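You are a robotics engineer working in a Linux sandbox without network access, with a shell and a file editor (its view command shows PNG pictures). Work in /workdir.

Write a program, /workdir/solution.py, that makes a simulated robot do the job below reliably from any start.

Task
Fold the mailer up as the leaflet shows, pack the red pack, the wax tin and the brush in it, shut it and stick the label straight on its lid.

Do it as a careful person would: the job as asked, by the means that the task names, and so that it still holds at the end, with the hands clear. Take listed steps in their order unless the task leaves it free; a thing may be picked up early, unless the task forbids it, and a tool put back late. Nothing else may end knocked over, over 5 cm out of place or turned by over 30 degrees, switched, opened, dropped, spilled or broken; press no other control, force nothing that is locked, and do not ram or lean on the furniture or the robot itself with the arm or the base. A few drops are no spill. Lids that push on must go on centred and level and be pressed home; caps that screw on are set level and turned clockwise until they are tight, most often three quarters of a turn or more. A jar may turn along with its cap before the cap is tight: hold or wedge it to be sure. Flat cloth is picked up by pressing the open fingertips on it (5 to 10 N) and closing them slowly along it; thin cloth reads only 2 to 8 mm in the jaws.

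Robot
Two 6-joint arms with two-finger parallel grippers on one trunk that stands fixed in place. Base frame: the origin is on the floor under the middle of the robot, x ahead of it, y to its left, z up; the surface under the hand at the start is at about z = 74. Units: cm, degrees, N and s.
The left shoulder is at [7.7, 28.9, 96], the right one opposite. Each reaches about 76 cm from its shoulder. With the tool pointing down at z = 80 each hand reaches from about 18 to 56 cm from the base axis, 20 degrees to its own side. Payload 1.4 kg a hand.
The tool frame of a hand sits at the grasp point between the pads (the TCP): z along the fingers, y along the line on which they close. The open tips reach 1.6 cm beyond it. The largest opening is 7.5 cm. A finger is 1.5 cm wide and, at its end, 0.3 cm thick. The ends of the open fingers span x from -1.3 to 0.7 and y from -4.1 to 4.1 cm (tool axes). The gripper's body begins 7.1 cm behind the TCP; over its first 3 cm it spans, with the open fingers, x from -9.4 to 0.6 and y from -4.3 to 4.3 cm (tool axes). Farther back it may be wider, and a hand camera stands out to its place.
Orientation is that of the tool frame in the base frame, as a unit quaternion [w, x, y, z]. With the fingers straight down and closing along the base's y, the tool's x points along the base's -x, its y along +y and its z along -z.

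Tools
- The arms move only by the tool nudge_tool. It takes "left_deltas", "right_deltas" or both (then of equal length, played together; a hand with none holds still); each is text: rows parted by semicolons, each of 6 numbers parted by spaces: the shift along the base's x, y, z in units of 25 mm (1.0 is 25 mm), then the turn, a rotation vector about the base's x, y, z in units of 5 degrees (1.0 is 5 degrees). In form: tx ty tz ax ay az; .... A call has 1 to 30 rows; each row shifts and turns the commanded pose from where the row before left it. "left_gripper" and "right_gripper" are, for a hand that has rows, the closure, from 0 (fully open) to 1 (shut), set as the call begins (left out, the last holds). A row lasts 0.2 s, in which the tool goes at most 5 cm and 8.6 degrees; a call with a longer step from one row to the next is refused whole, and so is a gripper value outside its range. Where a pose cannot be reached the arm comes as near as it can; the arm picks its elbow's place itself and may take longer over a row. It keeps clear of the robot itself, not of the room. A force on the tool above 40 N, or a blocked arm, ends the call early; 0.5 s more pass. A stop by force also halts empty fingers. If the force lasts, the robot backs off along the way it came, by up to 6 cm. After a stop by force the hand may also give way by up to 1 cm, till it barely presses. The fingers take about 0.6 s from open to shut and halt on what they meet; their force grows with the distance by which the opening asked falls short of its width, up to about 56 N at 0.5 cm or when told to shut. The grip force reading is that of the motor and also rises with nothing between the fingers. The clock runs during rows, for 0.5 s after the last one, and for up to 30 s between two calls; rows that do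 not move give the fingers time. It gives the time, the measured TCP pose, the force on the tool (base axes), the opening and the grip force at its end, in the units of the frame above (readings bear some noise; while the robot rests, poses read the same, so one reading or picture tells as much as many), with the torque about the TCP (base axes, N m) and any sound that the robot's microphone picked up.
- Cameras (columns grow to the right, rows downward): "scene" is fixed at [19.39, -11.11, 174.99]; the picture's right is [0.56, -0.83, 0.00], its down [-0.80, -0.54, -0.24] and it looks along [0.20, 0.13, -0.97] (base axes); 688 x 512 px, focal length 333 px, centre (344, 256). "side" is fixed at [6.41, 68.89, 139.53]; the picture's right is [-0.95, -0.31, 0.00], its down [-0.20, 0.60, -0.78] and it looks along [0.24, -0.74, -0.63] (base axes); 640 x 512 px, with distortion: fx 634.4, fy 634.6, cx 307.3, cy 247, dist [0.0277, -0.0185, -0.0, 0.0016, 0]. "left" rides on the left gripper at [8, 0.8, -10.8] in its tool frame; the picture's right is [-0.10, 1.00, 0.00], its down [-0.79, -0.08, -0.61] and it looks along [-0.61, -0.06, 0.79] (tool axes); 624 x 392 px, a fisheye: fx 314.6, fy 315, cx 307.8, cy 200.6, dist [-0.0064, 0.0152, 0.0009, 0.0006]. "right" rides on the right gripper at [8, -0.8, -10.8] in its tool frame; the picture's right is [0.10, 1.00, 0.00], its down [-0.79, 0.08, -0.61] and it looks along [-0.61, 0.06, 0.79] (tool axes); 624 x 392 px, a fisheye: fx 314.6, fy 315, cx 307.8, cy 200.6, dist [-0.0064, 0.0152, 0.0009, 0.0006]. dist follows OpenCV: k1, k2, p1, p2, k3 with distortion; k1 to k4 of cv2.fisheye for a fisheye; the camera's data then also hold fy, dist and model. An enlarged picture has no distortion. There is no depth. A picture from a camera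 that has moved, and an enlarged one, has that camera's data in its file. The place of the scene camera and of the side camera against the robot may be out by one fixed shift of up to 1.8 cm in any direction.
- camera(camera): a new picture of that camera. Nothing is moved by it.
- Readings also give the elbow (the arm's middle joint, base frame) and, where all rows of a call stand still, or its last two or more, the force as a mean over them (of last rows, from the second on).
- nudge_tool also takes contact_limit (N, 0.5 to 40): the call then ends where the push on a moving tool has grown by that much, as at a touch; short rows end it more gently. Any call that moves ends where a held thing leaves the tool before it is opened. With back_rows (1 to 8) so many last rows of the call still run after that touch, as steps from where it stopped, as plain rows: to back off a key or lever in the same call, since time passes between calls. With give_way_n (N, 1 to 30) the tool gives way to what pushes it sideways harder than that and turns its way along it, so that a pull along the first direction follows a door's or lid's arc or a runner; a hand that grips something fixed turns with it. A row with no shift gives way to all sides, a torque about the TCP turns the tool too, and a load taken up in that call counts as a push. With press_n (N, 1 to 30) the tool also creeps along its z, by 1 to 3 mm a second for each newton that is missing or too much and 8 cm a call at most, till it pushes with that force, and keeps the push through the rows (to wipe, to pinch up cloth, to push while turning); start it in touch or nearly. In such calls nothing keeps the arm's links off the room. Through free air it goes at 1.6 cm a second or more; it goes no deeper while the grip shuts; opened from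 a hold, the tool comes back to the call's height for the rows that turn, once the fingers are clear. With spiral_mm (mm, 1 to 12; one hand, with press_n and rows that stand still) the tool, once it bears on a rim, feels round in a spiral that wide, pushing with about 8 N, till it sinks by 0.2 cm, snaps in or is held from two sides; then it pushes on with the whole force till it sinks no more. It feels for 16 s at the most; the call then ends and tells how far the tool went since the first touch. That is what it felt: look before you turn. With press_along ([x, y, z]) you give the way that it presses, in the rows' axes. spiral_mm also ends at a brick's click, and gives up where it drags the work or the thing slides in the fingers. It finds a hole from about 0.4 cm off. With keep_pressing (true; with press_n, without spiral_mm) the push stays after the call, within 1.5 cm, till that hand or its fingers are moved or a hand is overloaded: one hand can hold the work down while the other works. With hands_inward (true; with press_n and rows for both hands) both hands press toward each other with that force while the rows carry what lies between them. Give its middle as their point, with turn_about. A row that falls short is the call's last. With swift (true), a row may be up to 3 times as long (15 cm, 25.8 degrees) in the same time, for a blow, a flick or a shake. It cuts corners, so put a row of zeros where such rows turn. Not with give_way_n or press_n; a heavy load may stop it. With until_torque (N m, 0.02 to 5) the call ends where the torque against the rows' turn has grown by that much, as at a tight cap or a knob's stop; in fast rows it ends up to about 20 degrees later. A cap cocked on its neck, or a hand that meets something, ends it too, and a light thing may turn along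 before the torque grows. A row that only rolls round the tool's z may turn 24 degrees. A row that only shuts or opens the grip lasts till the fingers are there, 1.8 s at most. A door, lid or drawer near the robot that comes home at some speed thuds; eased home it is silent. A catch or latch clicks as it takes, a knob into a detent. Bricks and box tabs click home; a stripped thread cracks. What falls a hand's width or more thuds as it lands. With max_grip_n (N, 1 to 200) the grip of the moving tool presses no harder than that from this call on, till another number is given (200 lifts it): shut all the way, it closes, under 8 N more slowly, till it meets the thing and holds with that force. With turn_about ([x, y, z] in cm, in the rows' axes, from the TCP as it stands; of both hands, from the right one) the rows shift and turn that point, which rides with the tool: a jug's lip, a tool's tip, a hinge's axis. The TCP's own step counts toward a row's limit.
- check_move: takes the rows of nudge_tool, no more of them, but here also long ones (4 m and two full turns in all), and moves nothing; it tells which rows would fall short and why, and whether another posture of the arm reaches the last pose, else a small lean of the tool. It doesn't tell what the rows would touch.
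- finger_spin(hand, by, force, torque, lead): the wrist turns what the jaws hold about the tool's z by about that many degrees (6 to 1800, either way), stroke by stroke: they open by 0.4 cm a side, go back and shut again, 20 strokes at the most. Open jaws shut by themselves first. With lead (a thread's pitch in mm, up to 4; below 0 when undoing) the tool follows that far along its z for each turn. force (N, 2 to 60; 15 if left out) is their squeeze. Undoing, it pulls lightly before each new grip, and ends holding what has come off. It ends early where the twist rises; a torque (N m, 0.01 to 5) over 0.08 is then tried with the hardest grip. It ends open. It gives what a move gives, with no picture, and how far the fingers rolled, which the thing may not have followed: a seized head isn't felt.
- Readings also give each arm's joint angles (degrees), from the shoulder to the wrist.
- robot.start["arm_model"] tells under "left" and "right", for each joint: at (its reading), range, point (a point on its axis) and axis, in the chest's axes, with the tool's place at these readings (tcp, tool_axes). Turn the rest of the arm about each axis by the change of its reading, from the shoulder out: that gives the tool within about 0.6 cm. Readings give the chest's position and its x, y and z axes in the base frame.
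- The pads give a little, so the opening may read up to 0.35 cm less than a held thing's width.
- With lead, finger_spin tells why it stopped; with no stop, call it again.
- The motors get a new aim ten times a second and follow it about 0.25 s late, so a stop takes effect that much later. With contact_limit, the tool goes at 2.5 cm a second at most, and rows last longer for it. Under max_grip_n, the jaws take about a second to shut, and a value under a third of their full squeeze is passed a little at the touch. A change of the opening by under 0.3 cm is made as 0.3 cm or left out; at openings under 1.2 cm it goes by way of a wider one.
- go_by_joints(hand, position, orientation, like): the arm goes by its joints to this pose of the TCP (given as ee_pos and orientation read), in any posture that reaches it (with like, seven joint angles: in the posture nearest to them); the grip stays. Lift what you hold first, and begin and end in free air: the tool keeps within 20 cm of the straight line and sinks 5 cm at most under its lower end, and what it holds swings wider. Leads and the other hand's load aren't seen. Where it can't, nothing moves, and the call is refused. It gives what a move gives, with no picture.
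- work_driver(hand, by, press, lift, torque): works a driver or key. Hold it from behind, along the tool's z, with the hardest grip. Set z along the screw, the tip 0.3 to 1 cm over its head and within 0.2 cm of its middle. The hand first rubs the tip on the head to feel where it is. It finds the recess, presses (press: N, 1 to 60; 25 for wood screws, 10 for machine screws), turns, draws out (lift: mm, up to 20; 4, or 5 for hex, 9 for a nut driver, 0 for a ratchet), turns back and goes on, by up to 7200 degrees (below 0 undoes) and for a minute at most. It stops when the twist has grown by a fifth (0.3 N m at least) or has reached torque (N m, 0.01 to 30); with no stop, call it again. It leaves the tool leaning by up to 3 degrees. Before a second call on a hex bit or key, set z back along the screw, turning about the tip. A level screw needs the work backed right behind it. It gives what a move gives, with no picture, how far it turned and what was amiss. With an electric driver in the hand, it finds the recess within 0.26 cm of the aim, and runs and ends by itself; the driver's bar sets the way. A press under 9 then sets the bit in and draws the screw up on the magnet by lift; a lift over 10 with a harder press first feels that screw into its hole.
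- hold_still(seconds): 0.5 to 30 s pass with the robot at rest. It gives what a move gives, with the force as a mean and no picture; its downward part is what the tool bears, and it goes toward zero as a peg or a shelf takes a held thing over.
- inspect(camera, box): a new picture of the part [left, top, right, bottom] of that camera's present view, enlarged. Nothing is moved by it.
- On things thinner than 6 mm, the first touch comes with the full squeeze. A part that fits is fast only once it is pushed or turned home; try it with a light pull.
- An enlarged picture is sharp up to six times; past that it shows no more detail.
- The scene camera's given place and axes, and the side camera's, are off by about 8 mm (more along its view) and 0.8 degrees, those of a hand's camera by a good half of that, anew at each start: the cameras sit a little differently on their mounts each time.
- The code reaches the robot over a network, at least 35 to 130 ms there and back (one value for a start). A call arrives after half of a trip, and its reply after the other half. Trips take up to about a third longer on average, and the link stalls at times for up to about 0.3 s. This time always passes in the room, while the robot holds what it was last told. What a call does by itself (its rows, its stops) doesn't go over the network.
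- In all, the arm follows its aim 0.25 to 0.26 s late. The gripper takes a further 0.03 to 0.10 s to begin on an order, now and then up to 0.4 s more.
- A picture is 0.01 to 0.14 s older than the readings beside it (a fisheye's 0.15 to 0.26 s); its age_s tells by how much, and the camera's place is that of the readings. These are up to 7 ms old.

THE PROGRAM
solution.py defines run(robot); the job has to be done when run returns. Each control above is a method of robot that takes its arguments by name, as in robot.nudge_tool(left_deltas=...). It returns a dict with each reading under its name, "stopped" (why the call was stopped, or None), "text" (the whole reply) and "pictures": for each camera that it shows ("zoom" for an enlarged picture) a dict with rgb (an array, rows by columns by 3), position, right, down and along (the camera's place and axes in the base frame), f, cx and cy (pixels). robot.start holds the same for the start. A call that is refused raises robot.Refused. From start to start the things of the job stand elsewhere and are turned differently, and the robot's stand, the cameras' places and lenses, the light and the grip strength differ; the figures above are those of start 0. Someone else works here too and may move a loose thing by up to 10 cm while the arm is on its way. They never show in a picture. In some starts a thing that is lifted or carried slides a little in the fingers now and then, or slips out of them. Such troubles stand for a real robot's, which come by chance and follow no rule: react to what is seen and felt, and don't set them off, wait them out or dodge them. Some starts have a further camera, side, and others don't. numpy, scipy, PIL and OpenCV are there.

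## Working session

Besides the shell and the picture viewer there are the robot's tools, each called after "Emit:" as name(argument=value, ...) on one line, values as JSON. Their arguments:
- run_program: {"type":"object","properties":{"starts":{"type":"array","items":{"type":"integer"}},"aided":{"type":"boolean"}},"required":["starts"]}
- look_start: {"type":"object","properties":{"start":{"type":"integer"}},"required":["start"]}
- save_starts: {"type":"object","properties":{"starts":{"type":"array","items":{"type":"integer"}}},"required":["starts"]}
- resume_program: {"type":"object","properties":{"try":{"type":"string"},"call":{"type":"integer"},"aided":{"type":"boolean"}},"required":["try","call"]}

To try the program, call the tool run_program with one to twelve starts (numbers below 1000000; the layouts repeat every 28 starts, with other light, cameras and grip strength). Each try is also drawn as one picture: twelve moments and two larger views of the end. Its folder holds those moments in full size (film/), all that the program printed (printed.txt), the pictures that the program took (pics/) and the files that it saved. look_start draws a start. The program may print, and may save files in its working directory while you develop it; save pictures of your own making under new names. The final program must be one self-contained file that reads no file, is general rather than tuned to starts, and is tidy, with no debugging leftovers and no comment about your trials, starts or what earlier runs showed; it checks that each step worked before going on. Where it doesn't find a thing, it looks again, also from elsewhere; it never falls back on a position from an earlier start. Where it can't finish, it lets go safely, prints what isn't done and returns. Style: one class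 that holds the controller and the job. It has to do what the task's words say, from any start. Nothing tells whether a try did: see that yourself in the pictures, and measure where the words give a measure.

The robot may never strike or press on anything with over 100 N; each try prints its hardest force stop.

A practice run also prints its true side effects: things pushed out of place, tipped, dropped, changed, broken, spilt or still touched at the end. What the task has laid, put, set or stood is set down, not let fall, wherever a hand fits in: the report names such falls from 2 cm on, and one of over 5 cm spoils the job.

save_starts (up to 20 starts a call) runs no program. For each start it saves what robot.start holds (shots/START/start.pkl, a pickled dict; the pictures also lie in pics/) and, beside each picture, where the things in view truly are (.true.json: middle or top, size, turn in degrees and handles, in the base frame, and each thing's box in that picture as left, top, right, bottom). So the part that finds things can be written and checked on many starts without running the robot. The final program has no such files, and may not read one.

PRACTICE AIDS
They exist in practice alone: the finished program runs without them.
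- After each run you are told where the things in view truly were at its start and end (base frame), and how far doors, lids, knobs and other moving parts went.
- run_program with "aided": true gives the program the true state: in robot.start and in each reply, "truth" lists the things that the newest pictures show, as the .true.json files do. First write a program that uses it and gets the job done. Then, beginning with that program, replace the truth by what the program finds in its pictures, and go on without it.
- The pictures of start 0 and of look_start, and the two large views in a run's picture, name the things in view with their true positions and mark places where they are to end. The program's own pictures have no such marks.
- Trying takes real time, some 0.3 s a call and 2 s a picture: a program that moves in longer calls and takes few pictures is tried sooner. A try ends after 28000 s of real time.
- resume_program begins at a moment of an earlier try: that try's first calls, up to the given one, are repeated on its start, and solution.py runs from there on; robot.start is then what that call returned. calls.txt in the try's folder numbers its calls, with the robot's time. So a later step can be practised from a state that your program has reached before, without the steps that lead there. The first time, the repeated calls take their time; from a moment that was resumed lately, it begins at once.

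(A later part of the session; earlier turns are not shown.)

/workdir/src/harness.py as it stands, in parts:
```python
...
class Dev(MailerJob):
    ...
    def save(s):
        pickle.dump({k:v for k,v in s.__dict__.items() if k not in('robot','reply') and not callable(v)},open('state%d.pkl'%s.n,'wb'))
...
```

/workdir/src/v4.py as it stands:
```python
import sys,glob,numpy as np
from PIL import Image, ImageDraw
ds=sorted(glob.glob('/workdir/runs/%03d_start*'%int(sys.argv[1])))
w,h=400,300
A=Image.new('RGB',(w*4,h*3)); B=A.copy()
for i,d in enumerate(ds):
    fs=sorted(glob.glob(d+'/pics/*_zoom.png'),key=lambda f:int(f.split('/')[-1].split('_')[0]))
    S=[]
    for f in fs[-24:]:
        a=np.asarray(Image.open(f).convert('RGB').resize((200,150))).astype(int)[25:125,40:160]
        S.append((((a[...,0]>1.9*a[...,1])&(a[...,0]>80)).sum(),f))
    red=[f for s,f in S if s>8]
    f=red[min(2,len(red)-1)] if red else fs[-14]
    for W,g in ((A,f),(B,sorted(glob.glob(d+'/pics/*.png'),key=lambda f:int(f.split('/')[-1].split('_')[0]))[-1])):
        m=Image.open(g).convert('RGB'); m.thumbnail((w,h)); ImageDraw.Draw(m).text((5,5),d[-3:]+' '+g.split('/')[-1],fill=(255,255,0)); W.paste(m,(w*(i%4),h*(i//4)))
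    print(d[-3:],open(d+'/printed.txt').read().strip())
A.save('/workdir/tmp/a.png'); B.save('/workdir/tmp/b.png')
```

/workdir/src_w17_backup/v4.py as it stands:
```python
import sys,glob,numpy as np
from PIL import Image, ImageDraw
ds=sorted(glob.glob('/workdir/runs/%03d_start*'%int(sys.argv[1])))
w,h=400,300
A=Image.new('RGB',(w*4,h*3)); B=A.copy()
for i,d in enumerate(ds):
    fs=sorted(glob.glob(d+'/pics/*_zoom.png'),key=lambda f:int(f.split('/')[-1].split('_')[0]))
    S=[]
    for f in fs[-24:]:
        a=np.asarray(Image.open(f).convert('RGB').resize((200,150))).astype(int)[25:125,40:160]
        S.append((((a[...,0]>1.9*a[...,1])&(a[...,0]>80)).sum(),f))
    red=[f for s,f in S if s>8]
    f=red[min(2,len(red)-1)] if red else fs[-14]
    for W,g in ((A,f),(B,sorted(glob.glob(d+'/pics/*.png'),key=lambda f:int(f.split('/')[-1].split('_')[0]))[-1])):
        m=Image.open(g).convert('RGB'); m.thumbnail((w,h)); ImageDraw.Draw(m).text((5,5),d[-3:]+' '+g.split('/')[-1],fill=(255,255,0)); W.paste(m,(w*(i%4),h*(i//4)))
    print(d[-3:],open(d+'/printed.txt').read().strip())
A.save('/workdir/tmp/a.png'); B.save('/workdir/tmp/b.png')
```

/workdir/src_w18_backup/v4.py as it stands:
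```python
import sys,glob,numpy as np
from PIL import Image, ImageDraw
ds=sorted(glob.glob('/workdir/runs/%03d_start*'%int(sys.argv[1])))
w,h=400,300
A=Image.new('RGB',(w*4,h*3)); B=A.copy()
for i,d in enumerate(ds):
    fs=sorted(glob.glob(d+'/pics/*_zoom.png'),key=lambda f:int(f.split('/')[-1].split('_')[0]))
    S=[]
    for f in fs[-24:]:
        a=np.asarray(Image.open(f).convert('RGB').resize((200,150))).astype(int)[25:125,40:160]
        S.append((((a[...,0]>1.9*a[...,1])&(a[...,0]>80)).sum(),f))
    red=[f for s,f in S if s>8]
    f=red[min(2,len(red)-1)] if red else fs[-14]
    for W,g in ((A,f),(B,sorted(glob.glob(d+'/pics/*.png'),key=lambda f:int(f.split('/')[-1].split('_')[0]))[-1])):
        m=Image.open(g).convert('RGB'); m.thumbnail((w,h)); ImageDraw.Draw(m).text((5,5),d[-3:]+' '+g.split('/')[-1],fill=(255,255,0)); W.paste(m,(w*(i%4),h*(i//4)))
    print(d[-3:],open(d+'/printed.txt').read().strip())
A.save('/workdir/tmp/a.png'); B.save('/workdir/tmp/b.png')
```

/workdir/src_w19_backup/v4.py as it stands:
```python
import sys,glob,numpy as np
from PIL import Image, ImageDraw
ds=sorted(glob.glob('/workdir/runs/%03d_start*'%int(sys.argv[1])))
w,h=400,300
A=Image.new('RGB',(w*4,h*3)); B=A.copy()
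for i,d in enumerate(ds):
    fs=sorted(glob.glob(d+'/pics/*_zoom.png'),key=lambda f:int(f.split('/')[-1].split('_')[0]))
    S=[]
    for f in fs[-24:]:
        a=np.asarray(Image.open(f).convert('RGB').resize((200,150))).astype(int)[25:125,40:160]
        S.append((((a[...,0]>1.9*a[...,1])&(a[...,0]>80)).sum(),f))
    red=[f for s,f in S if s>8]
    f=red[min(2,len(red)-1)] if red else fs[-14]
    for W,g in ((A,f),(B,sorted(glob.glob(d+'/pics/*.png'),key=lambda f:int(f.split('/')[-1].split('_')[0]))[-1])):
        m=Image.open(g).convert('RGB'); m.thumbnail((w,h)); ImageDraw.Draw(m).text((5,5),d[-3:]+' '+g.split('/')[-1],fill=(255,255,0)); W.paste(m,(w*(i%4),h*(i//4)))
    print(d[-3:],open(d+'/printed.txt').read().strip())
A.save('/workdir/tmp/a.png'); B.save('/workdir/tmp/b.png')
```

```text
truly, at the start (base frame, cm): mailer middle [37.6, 8.9, 74.1], turned -116.0 degrees; red pack middle [53.5, -22.2, 74.8], turned 12.0 degrees; mailer inside top [38.0, 8.7, 74.3], turned -116.0 degrees; wax tin middle [36.9, -20.5, 74.8], turned -5.0 degrees; brush middle [25.3, -22.7, 74.9], turned 103.0 degrees; label middle [49.2, 37.7, 81.5], turned -97.0 degrees; mailer right inner wall middle [28.8, -8.9, 74.1], turned to 0.0 degrees (shut 90.0, open 0.0); mailer right wall top middle [30.3, -5.9, 74.1], turned to 0.0 degrees (shut 90.0, open 0.0); mailer right outer wall middle [31.8, -2.8, 74.1], turned to -0.0 degrees (shut 90.0, open 0.0); mailer right back ear middle [40.1, -5.7, 74.1], turned to 0.0 degrees (shut 90.0, open 0.0); mailer front wall middle [29.8, 12.8, 74.1], turned to 0.0 degrees (shut 90.0, open 0.0); mailer right front ear middle [24.5, 2.0, 74.1], turned to -0.0 degrees (shut 90.0, open 0.0); mailer right lid wing middle [48.4, -8.7, 74.1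], turned to 0.0 degrees (shut 90.0, open 0.0); mailer left front ear middle [35.2, 23.5, 74.1], turned to -0.0 degrees (shut 90.0, open 0.0); mailer left outer wall middle [43.4, 20.5, 74.1], turned to -0.0 degrees (shut 90.0, open 0.0); mailer left wall top middle [44.9, 23.7, 74.1], turned to 0.0 degrees (shut 90.0, open 0.0)
truly, at the end (base frame, cm): mailer middle [41.0, -5.7, 74.1], turned -89.0 degrees; red pack middle [40.9, -0.6, 75.1], turned 90.0 degrees; brush middle [41.7, -10.7, 75.2], turned 93.0 degrees; label middle [41.3, -5.8, 80.4], turned -87.0 degrees; label feeder middle [53.2, 37.2, 77.7], turned -97.0 degrees; mailer right wall top middle [41.2, -15.2, 80.5], turned to 83.3 degrees (shut 90.0, open 0.0); mailer right front ear middle [38.0, -15.3, 77.2], turned to 89.5 degrees (shut 90.0, open 0.0); mailer right outer wall middle [41.2, -15.6, 77.3], turned to 89.6 degrees (shut 90.0, open 0.0); mailer right inner wall middle [41.2, -14.9, 77.4], turned to 96.0 degrees (shut 90.0, open 0.0); mailer right lid wing middle [41.3, -13.9, 78.0], turned to 103.3 degrees (shut 90.0, open 0.0); mailer lid middle [41.0, -5.7, 80.2], turned to 91.2 degrees (shut 90.0, open 0.0); mailer front wall middle [35.3, -5.9, 77.3], turned to 89.2 degrees (shut 90.0, open 0.0); mailer tuck flap middle [35.6, -5.9, 77.2], turned to 88.4 degrees (shut 90.0, open 0.0); mailer left wall top middle [40.7, 3.8, 80.5], turned to 80.4 degrees (shut 90.0, open 0.0); mailer left front ear middle [37.5, 3.7, 77.2], turned to 89.5 degrees (shut 90.0, open 0.0); mailer left outer wall middle [40.7, 4.1, 77.3], turned to 89.6 degrees (shut 90.0, open 0.0)
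truly, parts that move: mailer right inner wall turns from 90 (shut) to 0 (open) degrees: 0 at the start, 0 to 99.3 on the way, 96 at the end; mailer right wall top turns from 90 (shut) to 0 (open) degrees: 0 at the start, -0.2 to 99.2 on the way, 83.3 at the end; mailer right outer wall turns from 90 (shut) to 0 (open) degrees: -0 at the start, -0 to 90.5 on the way, 89.6 at the end; mailer right back ear turns from 90 (shut) to 0 (open) degrees: 0 at the start, 0 to 169.5 on the way, 89.5 at the end; mailer front wall turns from 90 (shut) to 0 (open) degrees: 0 at the start, 0 to 145.6 on the way, 89.2 at the end; mailer right front ear turns from 90 (shut) to 0 (open) degrees: -0 at the start, -25.2 to 172 on the way, 89.5 at the end; mailer right lid wing turns from 90 (shut) to 0 (open) degrees: 0 at the start, 0 to 172 on the way, 103.3 at the end; mailer left front ear turns from 90 (shut) to 0 (open) degrees: -0 at the start, -25.2 to 172 on the way, 89.5 at the end

start 330: the program ran to its end; ended at 1425 s after 837 calls; force stops 0; side effects: none; picture: runs/165_start330/film.png
truly, at the start (base frame, cm): mailer middle [31.2, 8.6, 74.1], turned -83.0 degrees; red pack middle [46.2, -12.9, 74.8], turned 59.0 degrees; mailer inside top [31.6, 8.6, 74.3], turned -83.0 degrees; wax tin middle [41.7, -23.3, 74.8], turned -41.0 degrees; brush middle [66.6, -11.0, 74.9], turned 88.0 degrees; label middle [38.3, 40.2, 81.5], turned -92.0 degrees; mailer front wall middle [22.5, 7.5, 74.1], turned to -0.0 degrees (shut 90.0, open 0.0); mailer left front ear middle [21.1, 19.4, 74.1], turned to -0.0 degrees (shut 90.0, open 0.0); mailer left outer wall middle [29.6, 21.5, 74.1], turned to -0.0 degrees (shut 90.0, open 0.0); mailer back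 wall middle [39.9, 9.7, 74.1], turned to -0.0 degrees (shut 90.0, open 0.0); mailer left wall top middle [29.1, 24.9, 74.1], turned to 0.0 degrees (shut 90.0, open 0.0); mailer right front ear middle [24.1, -4.4, 74.1], turned to -0.0 degrees (shut 90.0, open 0.0); mailer left back ear middle [38.3, 21.5, 74.1], turned to 0.0 degrees (shut 90.0, open 0.0); mailer right outer wall middle [32.8, -4.3, 74.1], turned to -0.0 degrees (shut 90.0, open 0.0); mailer left inner wall middle [28.7, 28.3, 74.1], turned to 0.0 degrees (shut 90.0, open 0.0); mailer right wall top middle [33.2, -7.8, 74.1], turned to 0.0 degrees (shut 90.0, open 0.0)
truly, at the end (base frame, cm): mailer middle [40.8, -4.7, 74.1], turned -90.0 degrees; red pack middle [40.9, 0.5, 75.1], turned 88.0 degrees; mailer inside top [41.2, -4.7, 74.3], turned -90.0 degrees; wax tin middle [41.0, -4.3, 75.1], turned -50.0 degrees; brush middle [40.8, -9.6, 75.2], turned 90.0 degrees; label middle [40.5, -4.7, 80.4], turned -89.0 degrees; label feeder middle [42.3, 40.1, 77.7], turned -92.0 degrees; mailer right wall top middle [40.8, -14.2, 80.5], turned to 81.5 degrees (shut 90.0, open 0.0); mailer right front ear middle [37.6, -14.2, 77.2], turned to 89.5 degrees (shut 90.0, open 0.0); mailer right outer wall middle [40.8, -14.6, 77.3], turned to 89.6 degrees (shut 90.0, open 0.0); mailer right inner wall middle [40.8, -13.9, 77.5], turned to 97.8 degrees (shut 90.0, open 0.0); mailer right lid wing middle [40.9, -12.9, 78.0], turned to 103.3 degrees (shut 90.0, open 0.0); mailer right back ear middle [43.9, -14.2, 77.1], turned to 89.5 degrees (shut 90.0, open 0.0); mailer left wall top middle [40.8, 4.8, 80.5], turned to 84.5 degrees (shut 90.0, open 0.0); mailer lid middle [40.8, -4.7, 80.2], turned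 to 91.2 degrees (shut 90.0, open 0.0); mailer left front ear middle [37.6, 4.8, 77.2], turned to 89.5 degrees (shut 90.0, open 0.0)
truly, parts that move: mailer front wall turns from 90 (shut) to 0 (open) degrees: -0 at the start, -0 to 149.2 on the way, 89.2 at the end; mailer left front ear turns from 90 (shut) to 0 (open) degrees: -0 at the start, -36.8 to 172 on the way, 89.5 at the end; mailer left outer wall turns from 90 (shut) to 0 (open) degrees: -0 at the start, -0 to 90.5 on the way, 89.6 at the end; mailer back wall turns from 90 (shut) to 0 (open) degrees: -0 at the start, -0 to 91.2 on the way, 91.2 at the end; mailer left wall top turns from 90 (shut) to 0 (open) degrees: 0 at the start, 0 to 99.4 on the way, 84.5 at the end; mailer right front ear turns from 90 (shut) to 0 (open) degrees: -0 at the start, -36.8 to 172 on the way, 89.5 at the end; mailer left back ear turns from 90 (shut) to 0 (open) degrees: 0 at the start, 0 to 170.2 on the way, 89.5 at the end; mailer right outer wall turns from 90 (shut) to 0 (open) degrees: -0 at the start, -0 to 90.6 on the way, 89.6 at the end

start 331: the program ran to its end; ended at 1612 s after 900 calls; force stops 0; side effects: none; picture: runs/165_start331/film.png
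truly, at the start (base frame, cm): mailer middle [29.3, 5.1, 74.1], turned -56.0 degrees; red pack middle [31.7, -28.9, 74.8], turned -30.0 degrees; mailer inside top [29.7, 5.3, 74.3], turned -56.0 degrees; wax tin middle [52.5, -10.0, 74.8], turned 54.0 degrees; brush middle [52.7, -21.7, 74.9], turned 120.0 degrees; label middle [29.0, 35.7, 81.5], turned -79.0 degrees; mailer back wall middle [36.6, 10.1, 74.1], turned to -0.0 degrees (shut 90.0, open 0.0); mailer left back ear middle [29.7, 19.9, 74.1], turned to 0.0 degrees (shut 90.0, open 0.0); mailer left outer wall middle [22.0, 15.8, 74.1], turned to -0.0 degrees (shut 90.0, open 0.0); mailer left wall top middle [20.0, 18.7, 74.1], turned to 0.0 degrees (shut 90.0, open 0.0); mailer lid middle [43.7, 15.0, 74.1], turned to -0.0 degrees (shut 90.0, open 0.0); mailer left lid wing middle [37.5, 24.1, 74.1], turned to 0.0 degrees (shut 90.0, open 0.0); mailer right front ear middle [29.0, -9.7, 74.1], turned to -0.0 degrees (shut 90.0, open 0.0); mailer front wall middle [22.1, 0.2, 74.1], turned to 0.0 degrees (shut 90.0, open 0.0); mailer left inner wall middle [18.1, 21.5, 74.1], turned to 0.0 degrees (shut 90.0, open 0.0); mailer left front ear middle [15.4, 10.1, 74.1], turned to -0.0 degrees (shut 90.0, open 0.0)
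truly, at the end (base frame, cm): mailer middle [42.3, -6.0, 74.1], turned -91.0 degrees; red pack middle [42.7, -0.6, 75.1], turned -83.0 degrees; wax tin middle [43.2, -5.8, 75.1], turned 40.0 degrees; brush middle [42.8, -11.2, 75.2], turned 87.0 degrees; label middle [42.9, -6.5, 80.4], turned -92.0 degrees; label feeder middle [33.0, 36.5, 77.7], turned -79.0 degrees; mailer right wall top middle [42.1, -15.5, 80.5], turned to 86.0 degrees (shut 90.0, open 0.0); mailer right front ear middle [38.9, -15.4, 77.2], turned to 89.5 degrees (shut 90.0, open 0.0); mailer right outer wall middle [42.1, -15.8, 77.3], turned to 89.6 degrees (shut 90.0, open 0.0); mailer right inner wall middle [42.1, -15.1, 77.4], turned to 93.3 degrees (shut 90.0, open 0.0); mailer right lid wing middle [42.2, -14.2, 78.0], turned to 103.2 degrees (shut 90.0, open 0.0); mailer right back ear middle [45.2, -15.6, 77.1], turned to 89.5 degrees (shut 90.0, open 0.0); mailer lid middle [42.4, -6.0, 80.2], turned to 91.3 degrees (shut 90.0, open 0.0); mailer front wall middle [36.6, -5.9, 77.3], turned to 89.3 degrees (shut 90.0, open 0.0); mailer tuck flap middle [36.9, -5.9, 77.2], turned to 88.3 degrees (shut 90.0, open 0.0); mailer left wall top middle [42.6, 3.5, 80.5], turned to 80.8 degrees (shut 90.0, open 0.0)
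truly, parts that move: mailer back wall turns from 90 (shut) to 0 (open) degrees: -0 at the start, -0 to 91.2 on the way, 91.1 at the end; mailer left back ear turns from 90 (shut) to 0 (open) degrees: 0 at the start, 0 to 168.7 on the way, 89.5 at the end; mailer left outer wall turns from 90 (shut) to 0 (open) degrees: -0 at the start, -0 to 90.5 on the way, 89.6 at the end; mailer left wall top turns from 90 (shut) to 0 (open) degrees: 0 at the start, 0 to 99.3 on the way, 80.8 at the end; mailer lid turns from 90 (shut) to 0 (open) degrees: -0 at the start, -1.1 to 91.5 on the way, 91.3 at the end; mailer left lid wing turns from 90 (shut) to 0 (open) degrees: 0 at the start, -0.2 to 172 on the way, 96.9 at the end; mailer right front ear turns from 90 (shut) to 0 (open) degrees: -0 at the start, -26.4 to 172 on the way, 89.5 at the end; mailer front wall turns from 90 (shut) to 0 (open) degrees: 0 at the start, 0 to 146 on the way, 89.3 at the end

start 334: the program ran to its end; ended at 1452 s after 846 calls; force stops 0; side effects: none; picture: runs/165_start334/film.png
truly, at the start (base frame, cm): mailer middle [32.8, -0.8, 74.1], turned -68.0 degrees; red pack middle [28.3, -28.4, 74.8], turned 61.0 degrees; mailer inside top [33.1, -0.7, 74.3], turned -68.0 degrees; wax tin middle [61.6, -11.2, 74.8], turned -90.0 degrees; brush middle [53.3, -14.6, 74.9], turned -59.0 degrees; label middle [53.5, 35.7, 81.5], turned -109.0 degrees; mailer left outer wall middle [27.8, 11.2, 74.1], turned to -0.0 degrees (shut 90.0, open 0.0); mailer left back ear middle [36.2, 13.6, 74.1], turned to 0.0 degrees (shut 90.0, open 0.0); mailer left wall top middle [26.5, 14.4, 74.1], turned to 0.0 degrees (shut 90.0, open 0.0); mailer back wall middle [40.9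, 2.5, 74.1], turned to -0.0 degrees (shut 90.0, open 0.0); mailer left front ear middle [20.2, 7.0, 74.1], turned to -0.0 degrees (shut 90.0, open 0.0); mailer left inner wall middle [25.2, 17.6, 74.1], turned to 0.0 degrees (shut 90.0, open 0.0); mailer front wall middle [24.7, -4.2, 74.1], turned to 0.0 degrees (shut 90.0, open 0.0); mailer left lid wing middle [44.7, 16.0, 74.1], turned to 0.0 degrees (shut 90.0, open 0.0); mailer right front ear middle [29.3, -15.2, 74.1], turned to -0.0 degrees (shut 90.0, open 0.0); mailer lid middle [48.9, 5.8, 74.1], turned to -0.0 degrees (shut 90.0, open 0.0)
truly, at the end (base frame, cm): mailer middle [40.5, -6.5, 74.1], turned -88.0 degrees; red pack middle [40.0, -1.1, 75.1], turned 95.0 degrees; mailer inside top [40.9, -6.5, 74.3], turned -88.0 degrees; wax tin middle [40.8, -5.9, 75.1], turned -86.0 degrees; brush middle [40.6, -11.2, 75.2], turned -89.0 degrees; label middle [40.8, -6.5, 80.4], turned -87.0 degrees; mailer right wall top middle [40.8, -16.0, 80.5], turned to 81.7 degrees (shut 90.0, open 0.0); mailer right front ear middle [37.6, -16.1, 77.2], turned to 89.5 degrees (shut 90.0, open 0.0); mailer right outer wall middle [40.8, -16.4, 77.3], turned to 89.6 degrees (shut 90.0, open 0.0); mailer right inner wall middle [40.8, -15.7, 77.4], turned to 97.6 degrees (shut 90.0, open 0.0); mailer right lid wing middle [40.9, -14.7, 78.0], turned to 103.3 degrees (shut 90.0, open 0.0); label feeder middle [57.4, 34.4, 77.7], turned -109.0 degrees; mailer right back ear middle [43.9, -15.9, 77.1], turned to 89.5 degrees (shut 90.0, open 0.0); mailer lid middle [40.5, -6.5, 80.2], turned to 91.3 degrees (shut 90.0, open 0.0); mailer front wall middle [34.8, -6.7, 77.3], turned to 89.3 degrees (shut 90.0, open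 0.0); mailer tuck flap middle [35.1, -6.7, 77.2], turned to 88.3 degrees (shut 90.0, open 0.0)
truly, parts that move: mailer left outer wall turns from 90 (shut) to 0 (open) degrees: -0 at the start, -0 to 90.4 on the way, 89.6 at the end; mailer left back ear turns from 90 (shut) to 0 (open) degrees: 0 at the start, -0.1 to 168.7 on the way, 89.5 at the end; mailer left wall top turns from 90 (shut) to 0 (open) degrees: 0 at the start, 0 to 99 on the way, 80.3 at the end; mailer back wall turns from 90 (shut) to 0 (open) degrees: -0 at the start, -0 to 91.2 on the way, 91.1 at the end; mailer left front ear turns from 90 (shut) to 0 (open) degrees: -0 at the start, -22.4 to 172 on the way, 89.5 at the end; mailer left inner wall turns from 90 (shut) to 0 (open) degrees: 0 at the start, 0 to 107.6 on the way, 98.9 at the end; mailer front wall turns from 90 (shut) to 0 (open) degrees: 0 at the start, 0 to 144.6 on the way, 89.3 at the end; mailer left lid wing turns from 90 (shut) to 0 (open) degrees: 0 at the start, 0 to 172 on the way, 97.2 at the end

start 335: the program ran to its end; ended at 1824 s after 1105 calls; force stops 0; side effects: none; picture: runs/165_start335/film.png
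truly, at the start (base frame, cm): mailer middle [22.6, -0.6, 74.1], turned -102.0 degrees; red pack middle [35.1, -27.8, 74.8], turned -4.0 degrees; mailer inside top [23.0, -0.7, 74.3], turned -102.0 degrees; wax tin middle [53.1, -28.6, 74.8], turned 108.0 degrees; brush middle [49.2, -19.1, 74.9], turned 30.0 degrees; label middle [40.6, 26.7, 81.5], turned -72.0 degrees; mailer left outer wall middle [25.2, 12.2, 74.1], turned to -0.0 degrees (shut 90.0, open 0.0); mailer left back ear middle [33.5, 9.4, 74.1], turned to 0.0 degrees (shut 90.0, open 0.0); mailer left wall top middle [25.9, 15.6, 74.1], turned to 0.0 degrees (shut 90.0, open 0.0); mailer back wall middle [31.2, -2.3, 74.1], turned to -0.0 degrees (shut 90.0, open 0.0); mailer left front ear middle [16.5, 12.9, 74.1], turned to -0.0 degrees (shut 90.0, open 0.0); mailer left inner wall middle [26.6, 18.9, 74.1], turned to 0.0 degrees (shut 90.0, open 0.0); mailer right lid wing middle [37.5, -14.9, 74.1], turned to 0.0 degrees (shut 90.0, open 0.0); mailer front wall middle [14.0, 1.2, 74.1], turned to 0.0 degrees (shut 90.0, open 0.0); mailer right back ear middle [28.7, -14.1, 74.1], turned to 0.0 degrees (shut 90.0, open 0.0); mailer left lid wing middle [41.9, 6.7, 74.1], turned to 0.0 degrees (shut 90.0, open 0.0)
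truly, at the end (base frame, cm): mailer middle [42.4, -6.5, 74.1], turned -90.0 degrees; mailer inside top [42.8, -6.5, 74.3], turned -90.0 degrees; wax tin middle [41.9, -6.1, 75.1], turned 90.0 degrees; brush middle [42.4, -11.2, 75.2], turned 89.0 degrees; label middle [42.8, -6.1, 80.4], turned -88.0 degrees; label feeder middle [44.4, 28.0, 77.7], turned -72.0 degrees; mailer right wall top middle [42.4, -16.0, 80.5], turned to 87.2 degrees (shut 90.0, open 0.0); mailer right front ear middle [39.2, -16.0, 77.2], turned to 89.5 degrees (shut 90.0, open 0.0); mailer right outer wall middle [42.4, -16.3, 77.3], turned to 89.6 degrees (shut 90.0, open 0.0); mailer right inner wall middle [42.4, -15.6, 77.4], turned to 92.1 degrees (shut 90.0, open 0.0); mailer right lid wing middle [42.5, -14.6, 78.0], turned to 103.2 degrees (shut 90.0, open 0.0); mailer right back ear middle [45.5, -16.0, 77.1], turned to 89.5 degrees (shut 90.0, open 0.0); mailer lid middle [42.4, -6.5, 80.2], turned to 91.2 degrees (shut 90.0, open 0.0); mailer front wall middle [36.7, -6.5, 77.3], turned to 89.2 degrees (shut 90.0, open 0.0); mailer tuck flap middle [37.0, -6.5, 77.2], turned to 88.4 degrees (shut 90.0, open 0.0); mailer back wall middle [48.0, -6.4, 77.3], turned to 91.2 degrees (shut 90.0, open 0.0)
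truly, parts that move: mailer left outer wall turns from 90 (shut) to 0 (open) degrees: -0 at the start, -0 to 90.4 on the way, 89.6 at the end; mailer left back ear turns from 90 (shut) to 0 (open) degrees: 0 at the start, -0.1 to 167.7 on the way, 89.5 at the end; mailer left wall top turns from 90 (shut) to 0 (open) degrees: 0 at the start, 0 to 99.6 on the way, 80.8 at the end; mailer back wall turns from 90 (shut) to 0 (open) degrees: -0 at the start, -0 to 92.4 on the way, 91.2 at the end; mailer left front ear turns from 90 (shut) to 0 (open) degrees: -0 at the start, -27.9 to 172 on the way, 89.5 at the end; mailer left inner wall turns from 90 (shut) to 0 (open) degrees: 0 at the start, 0 to 105.6 on the way, 98.5 at the end; mailer right lid wing turns from 90 (shut) to 0 (open) degrees: 0 at the start, -0.1 to 172 on the way, 103.2 at the end; mailer front wall turns from 90 (shut) to 0 (open) degrees: 0 at the start, 0 to 147 on the way, 89.2 at the end

start 336: the program ran to its end; ended at 1911 s after 1131 calls; force stops 0; side effects: none; picture: runs/165_start336/film.png
truly, at the start (base frame, cm): mailer middle [31.3, 2.7, 74.1], turned -82.0 degrees; red pack middle [22.1, -24.4, 74.8], turned 34.0 degrees; mailer inside top [31.7, 2.7, 74.3], turned -82.0 degrees; wax tin middle [34.6, -27.1, 74.8], turned -168.0 degrees; brush middle [54.7, -16.7, 74.9], turned -5.0 degrees; label middle [38.3, 32.6, 81.5], turned -88.0 degrees; mailer left front ear middle [21.1, 13.3, 74.1], turned to -0.0 degrees (shut 90.0, open 0.0); mailer left outer wall middle [29.5, 15.6, 74.1], turned to -0.0 degrees (shut 90.0, open 0.0); mailer front wall middle [22.6, 1.5, 74.1], turned to 0.0 degrees (shut 90.0, open 0.0); mailer right wall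 top middle [33.6, -13.6, 74.1], turned to 0.0 degrees (shut 90.0, open 0.0); mailer right inner wall middle [34.1, -17.0, 74.1], turned to 0.0 degrees (shut 90.0, open 0.0); mailer left wall top middle [29.0, 19.0, 74.1], turned to 0.0 degrees (shut 90.0, open 0.0); mailer right outer wall middle [33.1, -10.2, 74.1], turned to -0.0 degrees (shut 90.0, open 0.0); mailer right front ear middle [24.4, -10.4, 74.1], turned to -0.0 degrees (shut 90.0, open 0.0); mailer left inner wall middle [28.6, 22.4, 74.1], turned to 0.0 degrees (shut 90.0, open 0.0); mailer left back ear middle [38.2, 15.8, 74.1], turned to 0.0 degrees (shut 90.0, open 0.0)
truly, at the end (base frame, cm): mailer middle [42.0, -6.0, 74.1], turned -92.0 degrees; mailer inside top [42.4, -6.1, 74.3], turned -92.0 degrees; wax tin middle [42.5, -5.7, 75.1], turned 83.0 degrees; brush middle [41.8, -10.9, 75.2], turned -93.0 degrees; label middle [42.8, -6.3, 80.4], turned -93.0 degrees; label feeder middle [42.3, 32.7, 77.7], turned -88.0 degrees; mailer right wall top middle [41.6, -15.5, 80.5], turned to 82.8 degrees (shut 90.0, open 0.0); mailer right front ear middle [38.5, -15.4, 77.2], turned to 89.5 degrees (shut 90.0, open 0.0); mailer right outer wall middle [41.6, -15.9, 77.3], turned to 89.6 degrees (shut 90.0, open 0.0); mailer right inner wall middle [41.6, -15.2, 77.4], turned to 96.5 degrees (shut 90.0, open 0.0); mailer right lid wing middle [41.8, -14.2, 78.0], turned to 103.3 degrees (shut 90.0, open 0.0); mailer right back ear middle [44.7, -15.7, 77.1], turned to 89.5 degrees (shut 90.0, open 0.0); mailer lid middle [42.1, -6.0, 80.2], turned to 91.4 degrees (shut 90.0, open 0.0); mailer front wall middle [36.3, -5.8, 77.3], turned to 89.4 degrees (shut 90.0, open 0.0); mailer tuck flap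 middle [36.6, -5.8, 77.2], turned to 88.2 degrees (shut 90.0, open 0.0); mailer back wall middle [47.6, -6.3, 77.3], turned to 91.0 degrees (shut 90.0, open 0.0)
truly, parts that move: mailer left front ear turns from 90 (shut) to 0 (open) degrees: -0 at the start, -19.1 to 172 on the way, 89.5 at the end; mailer left outer wall turns from 90 (shut) to 0 (open) degrees: -0 at the start, -0.1 to 90.4 on the way, 89.6 at the end; mailer front wall turns from 90 (shut) to 0 (open) degrees: 0 at the start, 0 to 143.4 on the way, 89.4 at the end; mailer right wall top turns from 90 (shut) to 0 (open) degrees: 0 at the start, 0 to 98.6 on the way, 82.8 at the end; mailer right inner wall turns from 90 (shut) to 0 (open) degrees: 0 at the start, 0 to 110.3 on the way, 96.5 at the end; mailer left wall top turns from 90 (shut) to 0 (open) degrees: 0 at the start, 0 to 98.8 on the way, 80.2 at the end; mailer right outer wall turns from 90 (shut) to 0 (open) degrees: -0 at the start, -0 to 90.4 on the way, 89.6 at the end; mailer right front ear turns from 90 (shut) to 0 (open) degrees: -0 at the start, -19.1 to 172 on the way, 89.5 at the end

start 338: the program ran to its end; ended at 1931 s after 1131 calls; force stops 0; side effects: none; picture: runs/165_start338/film.png
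truly, at the start (base frame, cm): mailer middle [24.8, 12.3, 74.1], turned -113.0 degrees; red pack middle [29.4, -16.7, 74.8], turned -43.0 degrees; mailer inside top [25.1, 12.2, 74.3], turned -113.0 degrees; wax tin middle [42.6, -23.7, 74.8], turned 136.0 degrees; brush middle [41.1, -14.4, 74.9], turned -37.0 degrees; label middle [39.7, 36.9, 81.5], turned -61.0 degrees; mailer right lid wing middle [36.6, -4.6, 74.1], turned to 0.0 degrees (shut 90.0, open 0.0); mailer right back ear middle [28.1, -2.1, 74.1], turned to 0.0 degrees (shut 90.0, open 0.0); mailer left outer wall middle [29.8, 24.3, 74.1], turned to -0.0 degrees (shut 90.0, open 0.0); mailer back wall middle [32.9, 8.9, 74.1], turned to -0.0 degrees (shut 90.0, open 0.0); mailer left back ear middle [37.4, 20.0, 74.1], turned to 0.0 degrees (shut 90.0, open 0.0); mailer right wall top middle [18.4, -2.9, 74.1], turned to 0.0 degrees (shut 90.0, open 0.0); mailer right inner wall middle [17.1, -6.0, 74.1], turned to 0.0 degrees (shut 90.0, open 0.0); mailer right outer wall middle [19.7, 0.3, 74.1], turned to -0.0 degrees (shut 90.0, open 0.0); mailer left wall top middle [31.2, 27.5, 74.1], turned to 0.0 degrees (shut 90.0, open 0.0); mailer lid middle [40.9, 5.5, 74.1], turned to -0.0 degrees (shut 90.0, open 0.0)
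truly, at the end (base frame, cm): mailer middle [42.4, -6.5, 74.1], turned -89.0 degrees; red pack middle [42.2, -1.4, 75.1], turned -85.0 degrees; mailer inside top [42.8, -6.5, 74.3], turned -89.0 degrees; wax tin middle [42.7, -6.2, 75.1], turned 128.0 degrees; brush middle [42.3, -11.4, 75.2], turned -90.0 degrees; label middle [42.2, -6.6, 80.4], turned -89.0 degrees; label feeder middle [43.2, 38.8, 77.7], turned -61.0 degrees; mailer right wall top middle [42.5, -16.1, 80.5], turned to 81.5 degrees (shut 90.0, open 0.0); mailer right front ear middle [39.4, -16.1, 77.2], turned to 89.5 degrees (shut 90.0, open 0.0); mailer right outer wall middle [42.5, -16.4, 77.3], turned to 89.6 degrees (shut 90.0, open 0.0); mailer right inner wall middle [42.5, -15.7, 77.5], turned to 97.8 degrees (shut 90.0, open 0.0); mailer right lid wing middle [42.6, -14.7, 78.0], turned to 103.3 degrees (shut 90.0, open 0.0); mailer right back ear middle [45.6, -16.0, 77.1], turned to 89.5 degrees (shut 90.0, open 0.0); mailer lid middle [42.4, -6.5, 80.2], turned to 91.2 degrees (shut 90.0, open 0.0); mailer front wall middle [36.7, -6.6, 77.3], turned to 89.2 degrees (shut 90.0, open 0.0); mailer tuck flap middle [37.0, -6.6, 77.2], turned to 88.4 degrees (shut 90.0, open 0.0)
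truly, parts that move: mailer right lid wing turns from 90 (shut) to 0 (open) degrees: 0 at the start, -1.5 to 172 on the way, 103.3 at the end; mailer right back ear turns from 90 (shut) to 0 (open) degrees: 0 at the start, 0 to 167.3 on the way, 89.5 at the end; mailer left outer wall turns from 90 (shut) to 0 (open) degrees: -0 at the start, -0.2 to 90.4 on the way, 89.6 at the end; mailer back wall turns from 90 (shut) to 0 (open) degrees: -0 at the start, -0 to 91.2 on the way, 91.2 at the end; mailer left back ear turns from 90 (shut) to 0 (open) degrees: 0 at the start, 0 to 172 on the way, 89.5 at the end; mailer right wall top turns from 90 (shut) to 0 (open) degrees: 0 at the start, -0.1 to 99.5 on the way, 81.5 at the end; mailer right inner wall turns from 90 (shut) to 0 (open) degrees: 0 at the start, 0 to 109.9 on the way, 97.8 at the end; mailer right outer wall turns from 90 (shut) to 0 (open) degrees: -0 at the start, -0 to 90.4 on the way, 89.6 at the end

start 339: the program ran to its end; ended at 1317 s after 748 calls; force stops 0; side effects: none; picture: runs/165_start339/film.png
truly, at the start (base frame, cm): mailer middle [42.1, 8.6, 74.2], turned -94.0 degrees; red pack middle [34.1, -25.9, 74.8], turned -70.0 degrees; mailer inside top [42.5, 8.6, 74.3], turned -94.0 degrees; wax tin middle [60.7, -16.7, 74.8], turned -27.0 degrees; brush middle [45.8, -23.2, 74.9], turned 109.0 degrees; label middle [43.4, 37.8, 81.5], turned -65.0 degrees; mailer front wall middle [33.3, 9.3, 74.2], turned to 0.0 degrees (shut 90.0, open 0.0); mailer left front ear middle [34.3, 21.2, 74.2], turned to -0.0 degrees (shut 90.0, open 0.0); mailer left outer wall middle [43.1, 21.6, 74.2], turned to -0.0 degrees (shut 90.0, open 0.0); mailer left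 wall top middle [43.3, 25.1, 74.2], turned to 0.0 degrees (shut 90.0, open 0.0); mailer right front ear middle [32.5, -2.7, 74.2], turned to -0.0 degrees (shut 90.0, open 0.0); mailer left inner wall middle [43.6, 28.5, 74.2], turned to 0.0 degrees (shut 90.0, open 0.0); mailer back wall middle [50.9, 8.0, 74.1], turned to 0.0 degrees (shut 90.0, open 0.0); mailer right outer wall middle [41.1, -4.3, 74.2], turned to -0.0 degrees (shut 90.0, open 0.0); mailer left back ear middle [51.6, 19.9, 74.2], turned to 0.0 degrees (shut 90.0, open 0.0); mailer right wall top middle [40.8, -7.8, 74.2], turned to 0.0 degrees (shut 90.0, open 0.0)
truly, at the end (base frame, cm): mailer middle [41.5, -5.7, 74.1], turned -87.0 degrees; red pack middle [41.0, -0.5, 75.1], turned -83.0 degrees; mailer inside top [41.9, -5.7, 74.3], turned -87.0 degrees; wax tin middle [42.1, -5.3, 75.1], turned -43.0 degrees; brush middle [41.9, -10.6, 75.2], turned 93.0 degrees; label middle [41.5, -5.2, 80.4], turned -87.0 degrees; label feeder middle [47.1, 39.5, 77.7], turned -65.0 degrees; mailer right wall top middle [42.1, -15.2, 80.5], turned to 81.8 degrees (shut 90.0, open 0.0); mailer right front ear middle [38.9, -15.4, 77.2], turned to 89.5 degrees (shut 90.0, open 0.0); mailer right outer wall middle [42.1, -15.6, 77.3], turned to 89.6 degrees (shut 90.0, open 0.0); mailer right inner wall middle [42.0, -14.8, 77.4], turned to 97.5 degrees (shut 90.0, open 0.0); mailer right lid wing middle [42.1, -13.9, 78.0], turned to 103.2 degrees (shut 90.0, open 0.0); mailer right back ear middle [45.1, -15.0, 77.1], turned to 89.5 degrees (shut 90.0, open 0.0); mailer front wall middle [35.9, -6.0, 77.3], turned to 89.2 degrees (shut 90.0, open 0.0); mailer lid middle [41.6, -5.7, 80.2], turned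 to 91.2 degrees (shut 90.0, open 0.0); mailer tuck flap middle [36.2, -6.0, 77.2], turned to 88.4 degrees (shut 90.0, open 0.0)
truly, parts that move: mailer front wall turns from 90 (shut) to 0 (open) degrees: 0 at the start, 0 to 147.3 on the way, 89.2 at the end; mailer left front ear turns from 90 (shut) to 0 (open) degrees: -0 at the start, -28.7 to 172 on the way, 89.5 at the end; mailer left outer wall turns from 90 (shut) to 0 (open) degrees: -0 at the start, -0 to 90.5 on the way, 89.6 at the end; mailer left wall top turns from 90 (shut) to 0 (open) degrees: 0 at the start, 0 to 99.6 on the way, 80 at the end; mailer right front ear turns from 90 (shut) to 0 (open) degrees: -0 at the start, -28.7 to 172 on the way, 89.5 at the end; mailer left inner wall turns from 90 (shut) to 0 (open) degrees: 0 at the start, 0 to 109.2 on the way, 99.3 at the end; mailer back wall turns from 90 (shut) to 0 (open) degrees: 0 at the start, 0 to 91.2 on the way, 91.2 at the end; mailer right outer wall turns from 90 (shut) to 0 (open) degrees: -0 at the start, -0 to 90.4 on the way, 89.6 at the end

start 340: the program ran to its end; ended at 1452 s after 830 calls; force stops 0; side effects: none; picture: runs/165_start340/film.png
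truly, at the start (base frame, cm): mailer middle [38.9, 7.8, 74.1], turned -74.0 degrees; red pack middle [50.3, -21.3, 74.8], turned -92.0 degrees; mailer inside top [39.3, 7.9, 74.3], turned -74.0 degrees; wax tin middle [29.3, -23.0, 74.8], turned 146.0 degrees; brush middle [60.6, -28.9, 74.9], turned 119.0 degrees; label middle [44.7, 39.6, 81.5], turned -124.0 degrees; label feeder middle [48.0, 37.3, 77.7], turned -124.0 degrees; mailer left inner wall middle [33.4, 26.9, 74.1], turned to 0.0 degrees (shut 90.0, open 0.0); mailer left wall top middle [34.4, 23.6, 74.1], turned to 0.0 degrees (shut 90.0, open 0.0); mailer left outer wall middle [35.3, 20.3, 74.1], turned to -0.0 degrees (shut 90.0, open 0.0); mailer left front ear middle [27.3, 17.0, 74.1], turned to -0.0 degrees (shut 90.0, open 0.0); mailer left back ear middle [43.9, 21.7, 74.1], turned to 0.0 degrees (shut 90.0, open 0.0); mailer left lid wing middle [52.7, 23.2, 74.1], turned to 0.0 degrees (shut 90.0, open 0.0)
truly, at the end (base frame, cm): mailer middle [44.0, -4.9, 74.1], turned -107.0 degrees; red pack middle [45.9, 0.1, 75.1], turned -108.0 degrees; mailer inside top [44.3, -5.0, 74.3], turned -107.0 degrees; wax tin middle [44.5, -4.7, 75.1], turned -134.0 degrees; brush middle [42.6, -9.7, 75.2], turned 72.0 degrees; label middle [43.9, -5.2, 80.5], turned -106.0 degrees; label feeder middle [48.0, 37.3, 77.7], turned -124.0 degrees; mailer right wall top middle [41.2, -14.0, 80.5], turned to 87.6 degrees (shut 90.0, open 0.0); mailer right outer wall middle [41.1, -14.3, 77.3], turned to 89.6 degrees (shut 90.0, open 0.0); mailer right front ear middle [38.1, -13.1, 77.2], turned to 89.9 degrees (shut 90.0, open 0.0); mailer right inner wall middle [41.3, -13.7, 77.4], turned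 to 91.7 degrees (shut 90.0, open 0.0); mailer right back ear middle [44.1, -14.9, 77.1], turned to 89.7 degrees (shut 90.0, open 0.0); mailer right lid wing middle [41.6, -12.8, 78.0], turned to 103.2 degrees (shut 90.0, open 0.0); mailer lid middle [44.0, -4.9, 80.2], turned to 91.3 degrees (shut 90.0, open 0.0); mailer left front ear middle [43.7, 5.1, 77.2], turned to 89.6 degrees (shut 90.0, open 0.0); mailer left wall top middle [46.8, 4.2, 80.4], turned to 91.5 degrees (shut 90.0, open 0.0)
truly, parts that move: mailer left inner wall turns from 90 (shut) to 0 (open) degrees: 0 at the start, 0 to 99.6 on the way, 87.9 at the end; mailer left wall top turns from 90 (shut) to 0 (open) degrees: 0 at the start, 0 to 98.6 on the way, 91.5 at the end; mailer left outer wall turns from 90 (shut) to 0 (open) degrees: -0 at the start, -0 to 90.5 on the way, 89.6 at the end; mailer left front ear turns from 90 (shut) to 0 (open) degrees: -0 at the start, -27.9 to 172 on the way, 89.6 at the end; mailer left back ear turns from 90 (shut) to 0 (open) degrees: 0 at the start, 0 to 172 on the way, 89.5 at the end; mailer left lid wing turns from 90 (shut) to 0 (open) degrees: 0 at the start, 0 to 172 on the way, 98.6 at the end; mailer back wall turns from 90 (shut) to 0 (open) degrees: -0 at the start, -0 to 91.2 on the way, 91.2 at the end; mailer front wall turns from 90 (shut) to 0 (open) degrees: 0 at the start, 0 to 147.1 on the way, 89.2 at the end
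```

```bash
cd /workdir/src && python3 v4.py 165 >/dev/null && cat > v5.py <<'E'
import glob,numpy as np
from PIL import Image, ImageDraw
rs=['165_start322','165_start329','165_start335','165_start336','163_start290']
w,h=400,280; A=Image.new('RGB',(w*4,h*len(rs)))
for i,r in enumerate(rs):
    fs=sorted(glob.glob('/workdir/runs/%s/pics/*_zoom.png'%r),key=lambda f:int(f.split('/')[-1].split('_')[0]))
    z=fs[-12]; n=int(z.split('/')[-1].split('_')[0])
    for k,g in enumerate([fs[-14],z]+[glob.glob('/workdir/runs/%s/pics/%03d_*.png'%(r,n+d))[0] for d in (1,2)]):
        m=Image.open(g).convert('RGB'); m.thumbnail((w,h)); ImageDraw.Draw(m).text((5,5),r[-3:]+' '+g.split('/')[-1],fill=(255,255,0)); A.paste(m,(w*k,h*i))
A.save('/workdir/tmp/a.png')
E
python3 v5.py; cd /workdir; cmp solution.py final_v8.py && cmp solution.py runs/165_start340/solution.py && echo same; wc -l solution.py; grep -n "open(\|pickle\|truth\|self\.log\|peek\|self\.save\|print(\|^class \|^import\|^from" solution.py; grep -n "#" solution.py | cut -c1-170
```

```text
same
2157 solution.py
7:import re
8:from contextlib import suppress
9:from functools import lru_cache, partial
10:from itertools import cycle, product
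11:from types import SimpleNamespace
13:import cv2
14:import numpy as np
15:from scipy import ndimage
16:from scipy.optimize import least_squares
17:from scipy.sparse.csgraph import dijkstra
18:from scipy.spatial import ConvexHull, KDTree
19:from scipy.spatial.distance import cdist
20:from scipy.spatial.transform import Rotation
717:class Trouble(Exception):
721:class MailerJob:
2148:                print("Stopped: %s. Not done: %s." % (trouble, ", ".join(name for name, _ in steps[index:])))
25:# Degrees by which a joint trails its command, its play, and its servo gain in N m per degree.
30:# Error terms of an arm: joint zeros, camera mount (shift, turn), stand (shift, turn), sag of joints 2 to 5.
335:# Corner points of the loose things, each in a frame on the table under its middle; the leaflet's is under its lower edge.
690:# Where each hand looks at the blank from: ahead, outward and above its middle, then yaw, pitch and roll.
694:# Where each hand looks over the table from: x, distance to its own side, yaw.
696:# For each stage: the best place for the mailer, and the hardest hand poses as hands, u, v outward, z, yaw, pitch, roll.
713:# How steeply a hand may dip to take the label, and how far it then opens.
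748:    # Motion
1000:    # Seeing
1200:    # Making room, and packing
1383:    # Moves on the mailer, all in its own frame
1848:    # Shutting and labellingTraceback (most recent call last):
  File "/workdir/src/v4.py", line 13, in <module>
    f=red[min(2,len(red)-1)] if red else fs[-14]
                                         ~~^^^^^
IndexError: list index out of range
python3.13: can't open file '/workdir/src/v5.py': [Errno 2] No such file or directory
```

View /workdir/tmp/a.png

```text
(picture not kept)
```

View /workdir/tmp/b.png

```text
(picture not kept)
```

```bash
cd /workdir/src && rm -f ../tmp/a.png ../tmp/b.png; cat > v5.py <<'E'
import glob,numpy as np
from PIL import Image, ImageDraw
num=lambda f:int(f.split('/')[-1].split('_')[0])
rs=['165_start322','165_start329','165_start335','165_start336','163_start290']
w,h=400,270; A=Image.new('RGB',(w*4,h*len(rs)))
def put(W,g,x,y,t):
    m=Image.open(g).convert('RGB'); m.thumbnail((w,h)); ImageDraw.Draw(m).text((5,5),t+' '+g.split('/')[-1],fill=(255,255,0)); W.paste(m,(w*x,h*y))
for i,r in enumerate(rs):
    fs=sorted(glob.glob('/workdir/runs/%s/pics/*.png'%r),key=num); S=[]
    for f in fs[-60:]:
        a=np.asarray(Image.open(f).convert('RGB').resize((300,200))).astype(int)[20:150,70:230]
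        if ((a[...,0]>2.1*a[...,1])&(a[...,0]>70)).sum()>25 and ((a[...,1]>1.5*a[...,0])&(a[...,1]>1.15*a[...,2])&(a[...,1]>50)).sum()>25: S.append(f)
    for k,g in enumerate(S[-4:]): put(A,g,k,i,r[-3:])
A.save('/workdir/tmp/a.png')
B=Image.new('RGB',(w*4,h*3))
for i,d in enumerate(sorted(glob.glob('/workdir/runs/165_start*'))):
    put(B,sorted(glob.glob(d+'/pics/*.png'),key=num)[-1],i%4,i//4,d[-3:]); print(d[-3:],len(glob.glob(d+'/pics/*_zoom.png')),repr(open(d+'/printed.txt').read()))
B.save('/workdir/tmp/b.png')
E
python3 v5.py
```

```text
296 46 ''
322 64 ''
328 46 ''
329 47 ''
330 44 ''
331 2 ''
334 45 ''
335 62 ''
336 61 ''
338 58 ''
339 42 ''
340 45 ''
```

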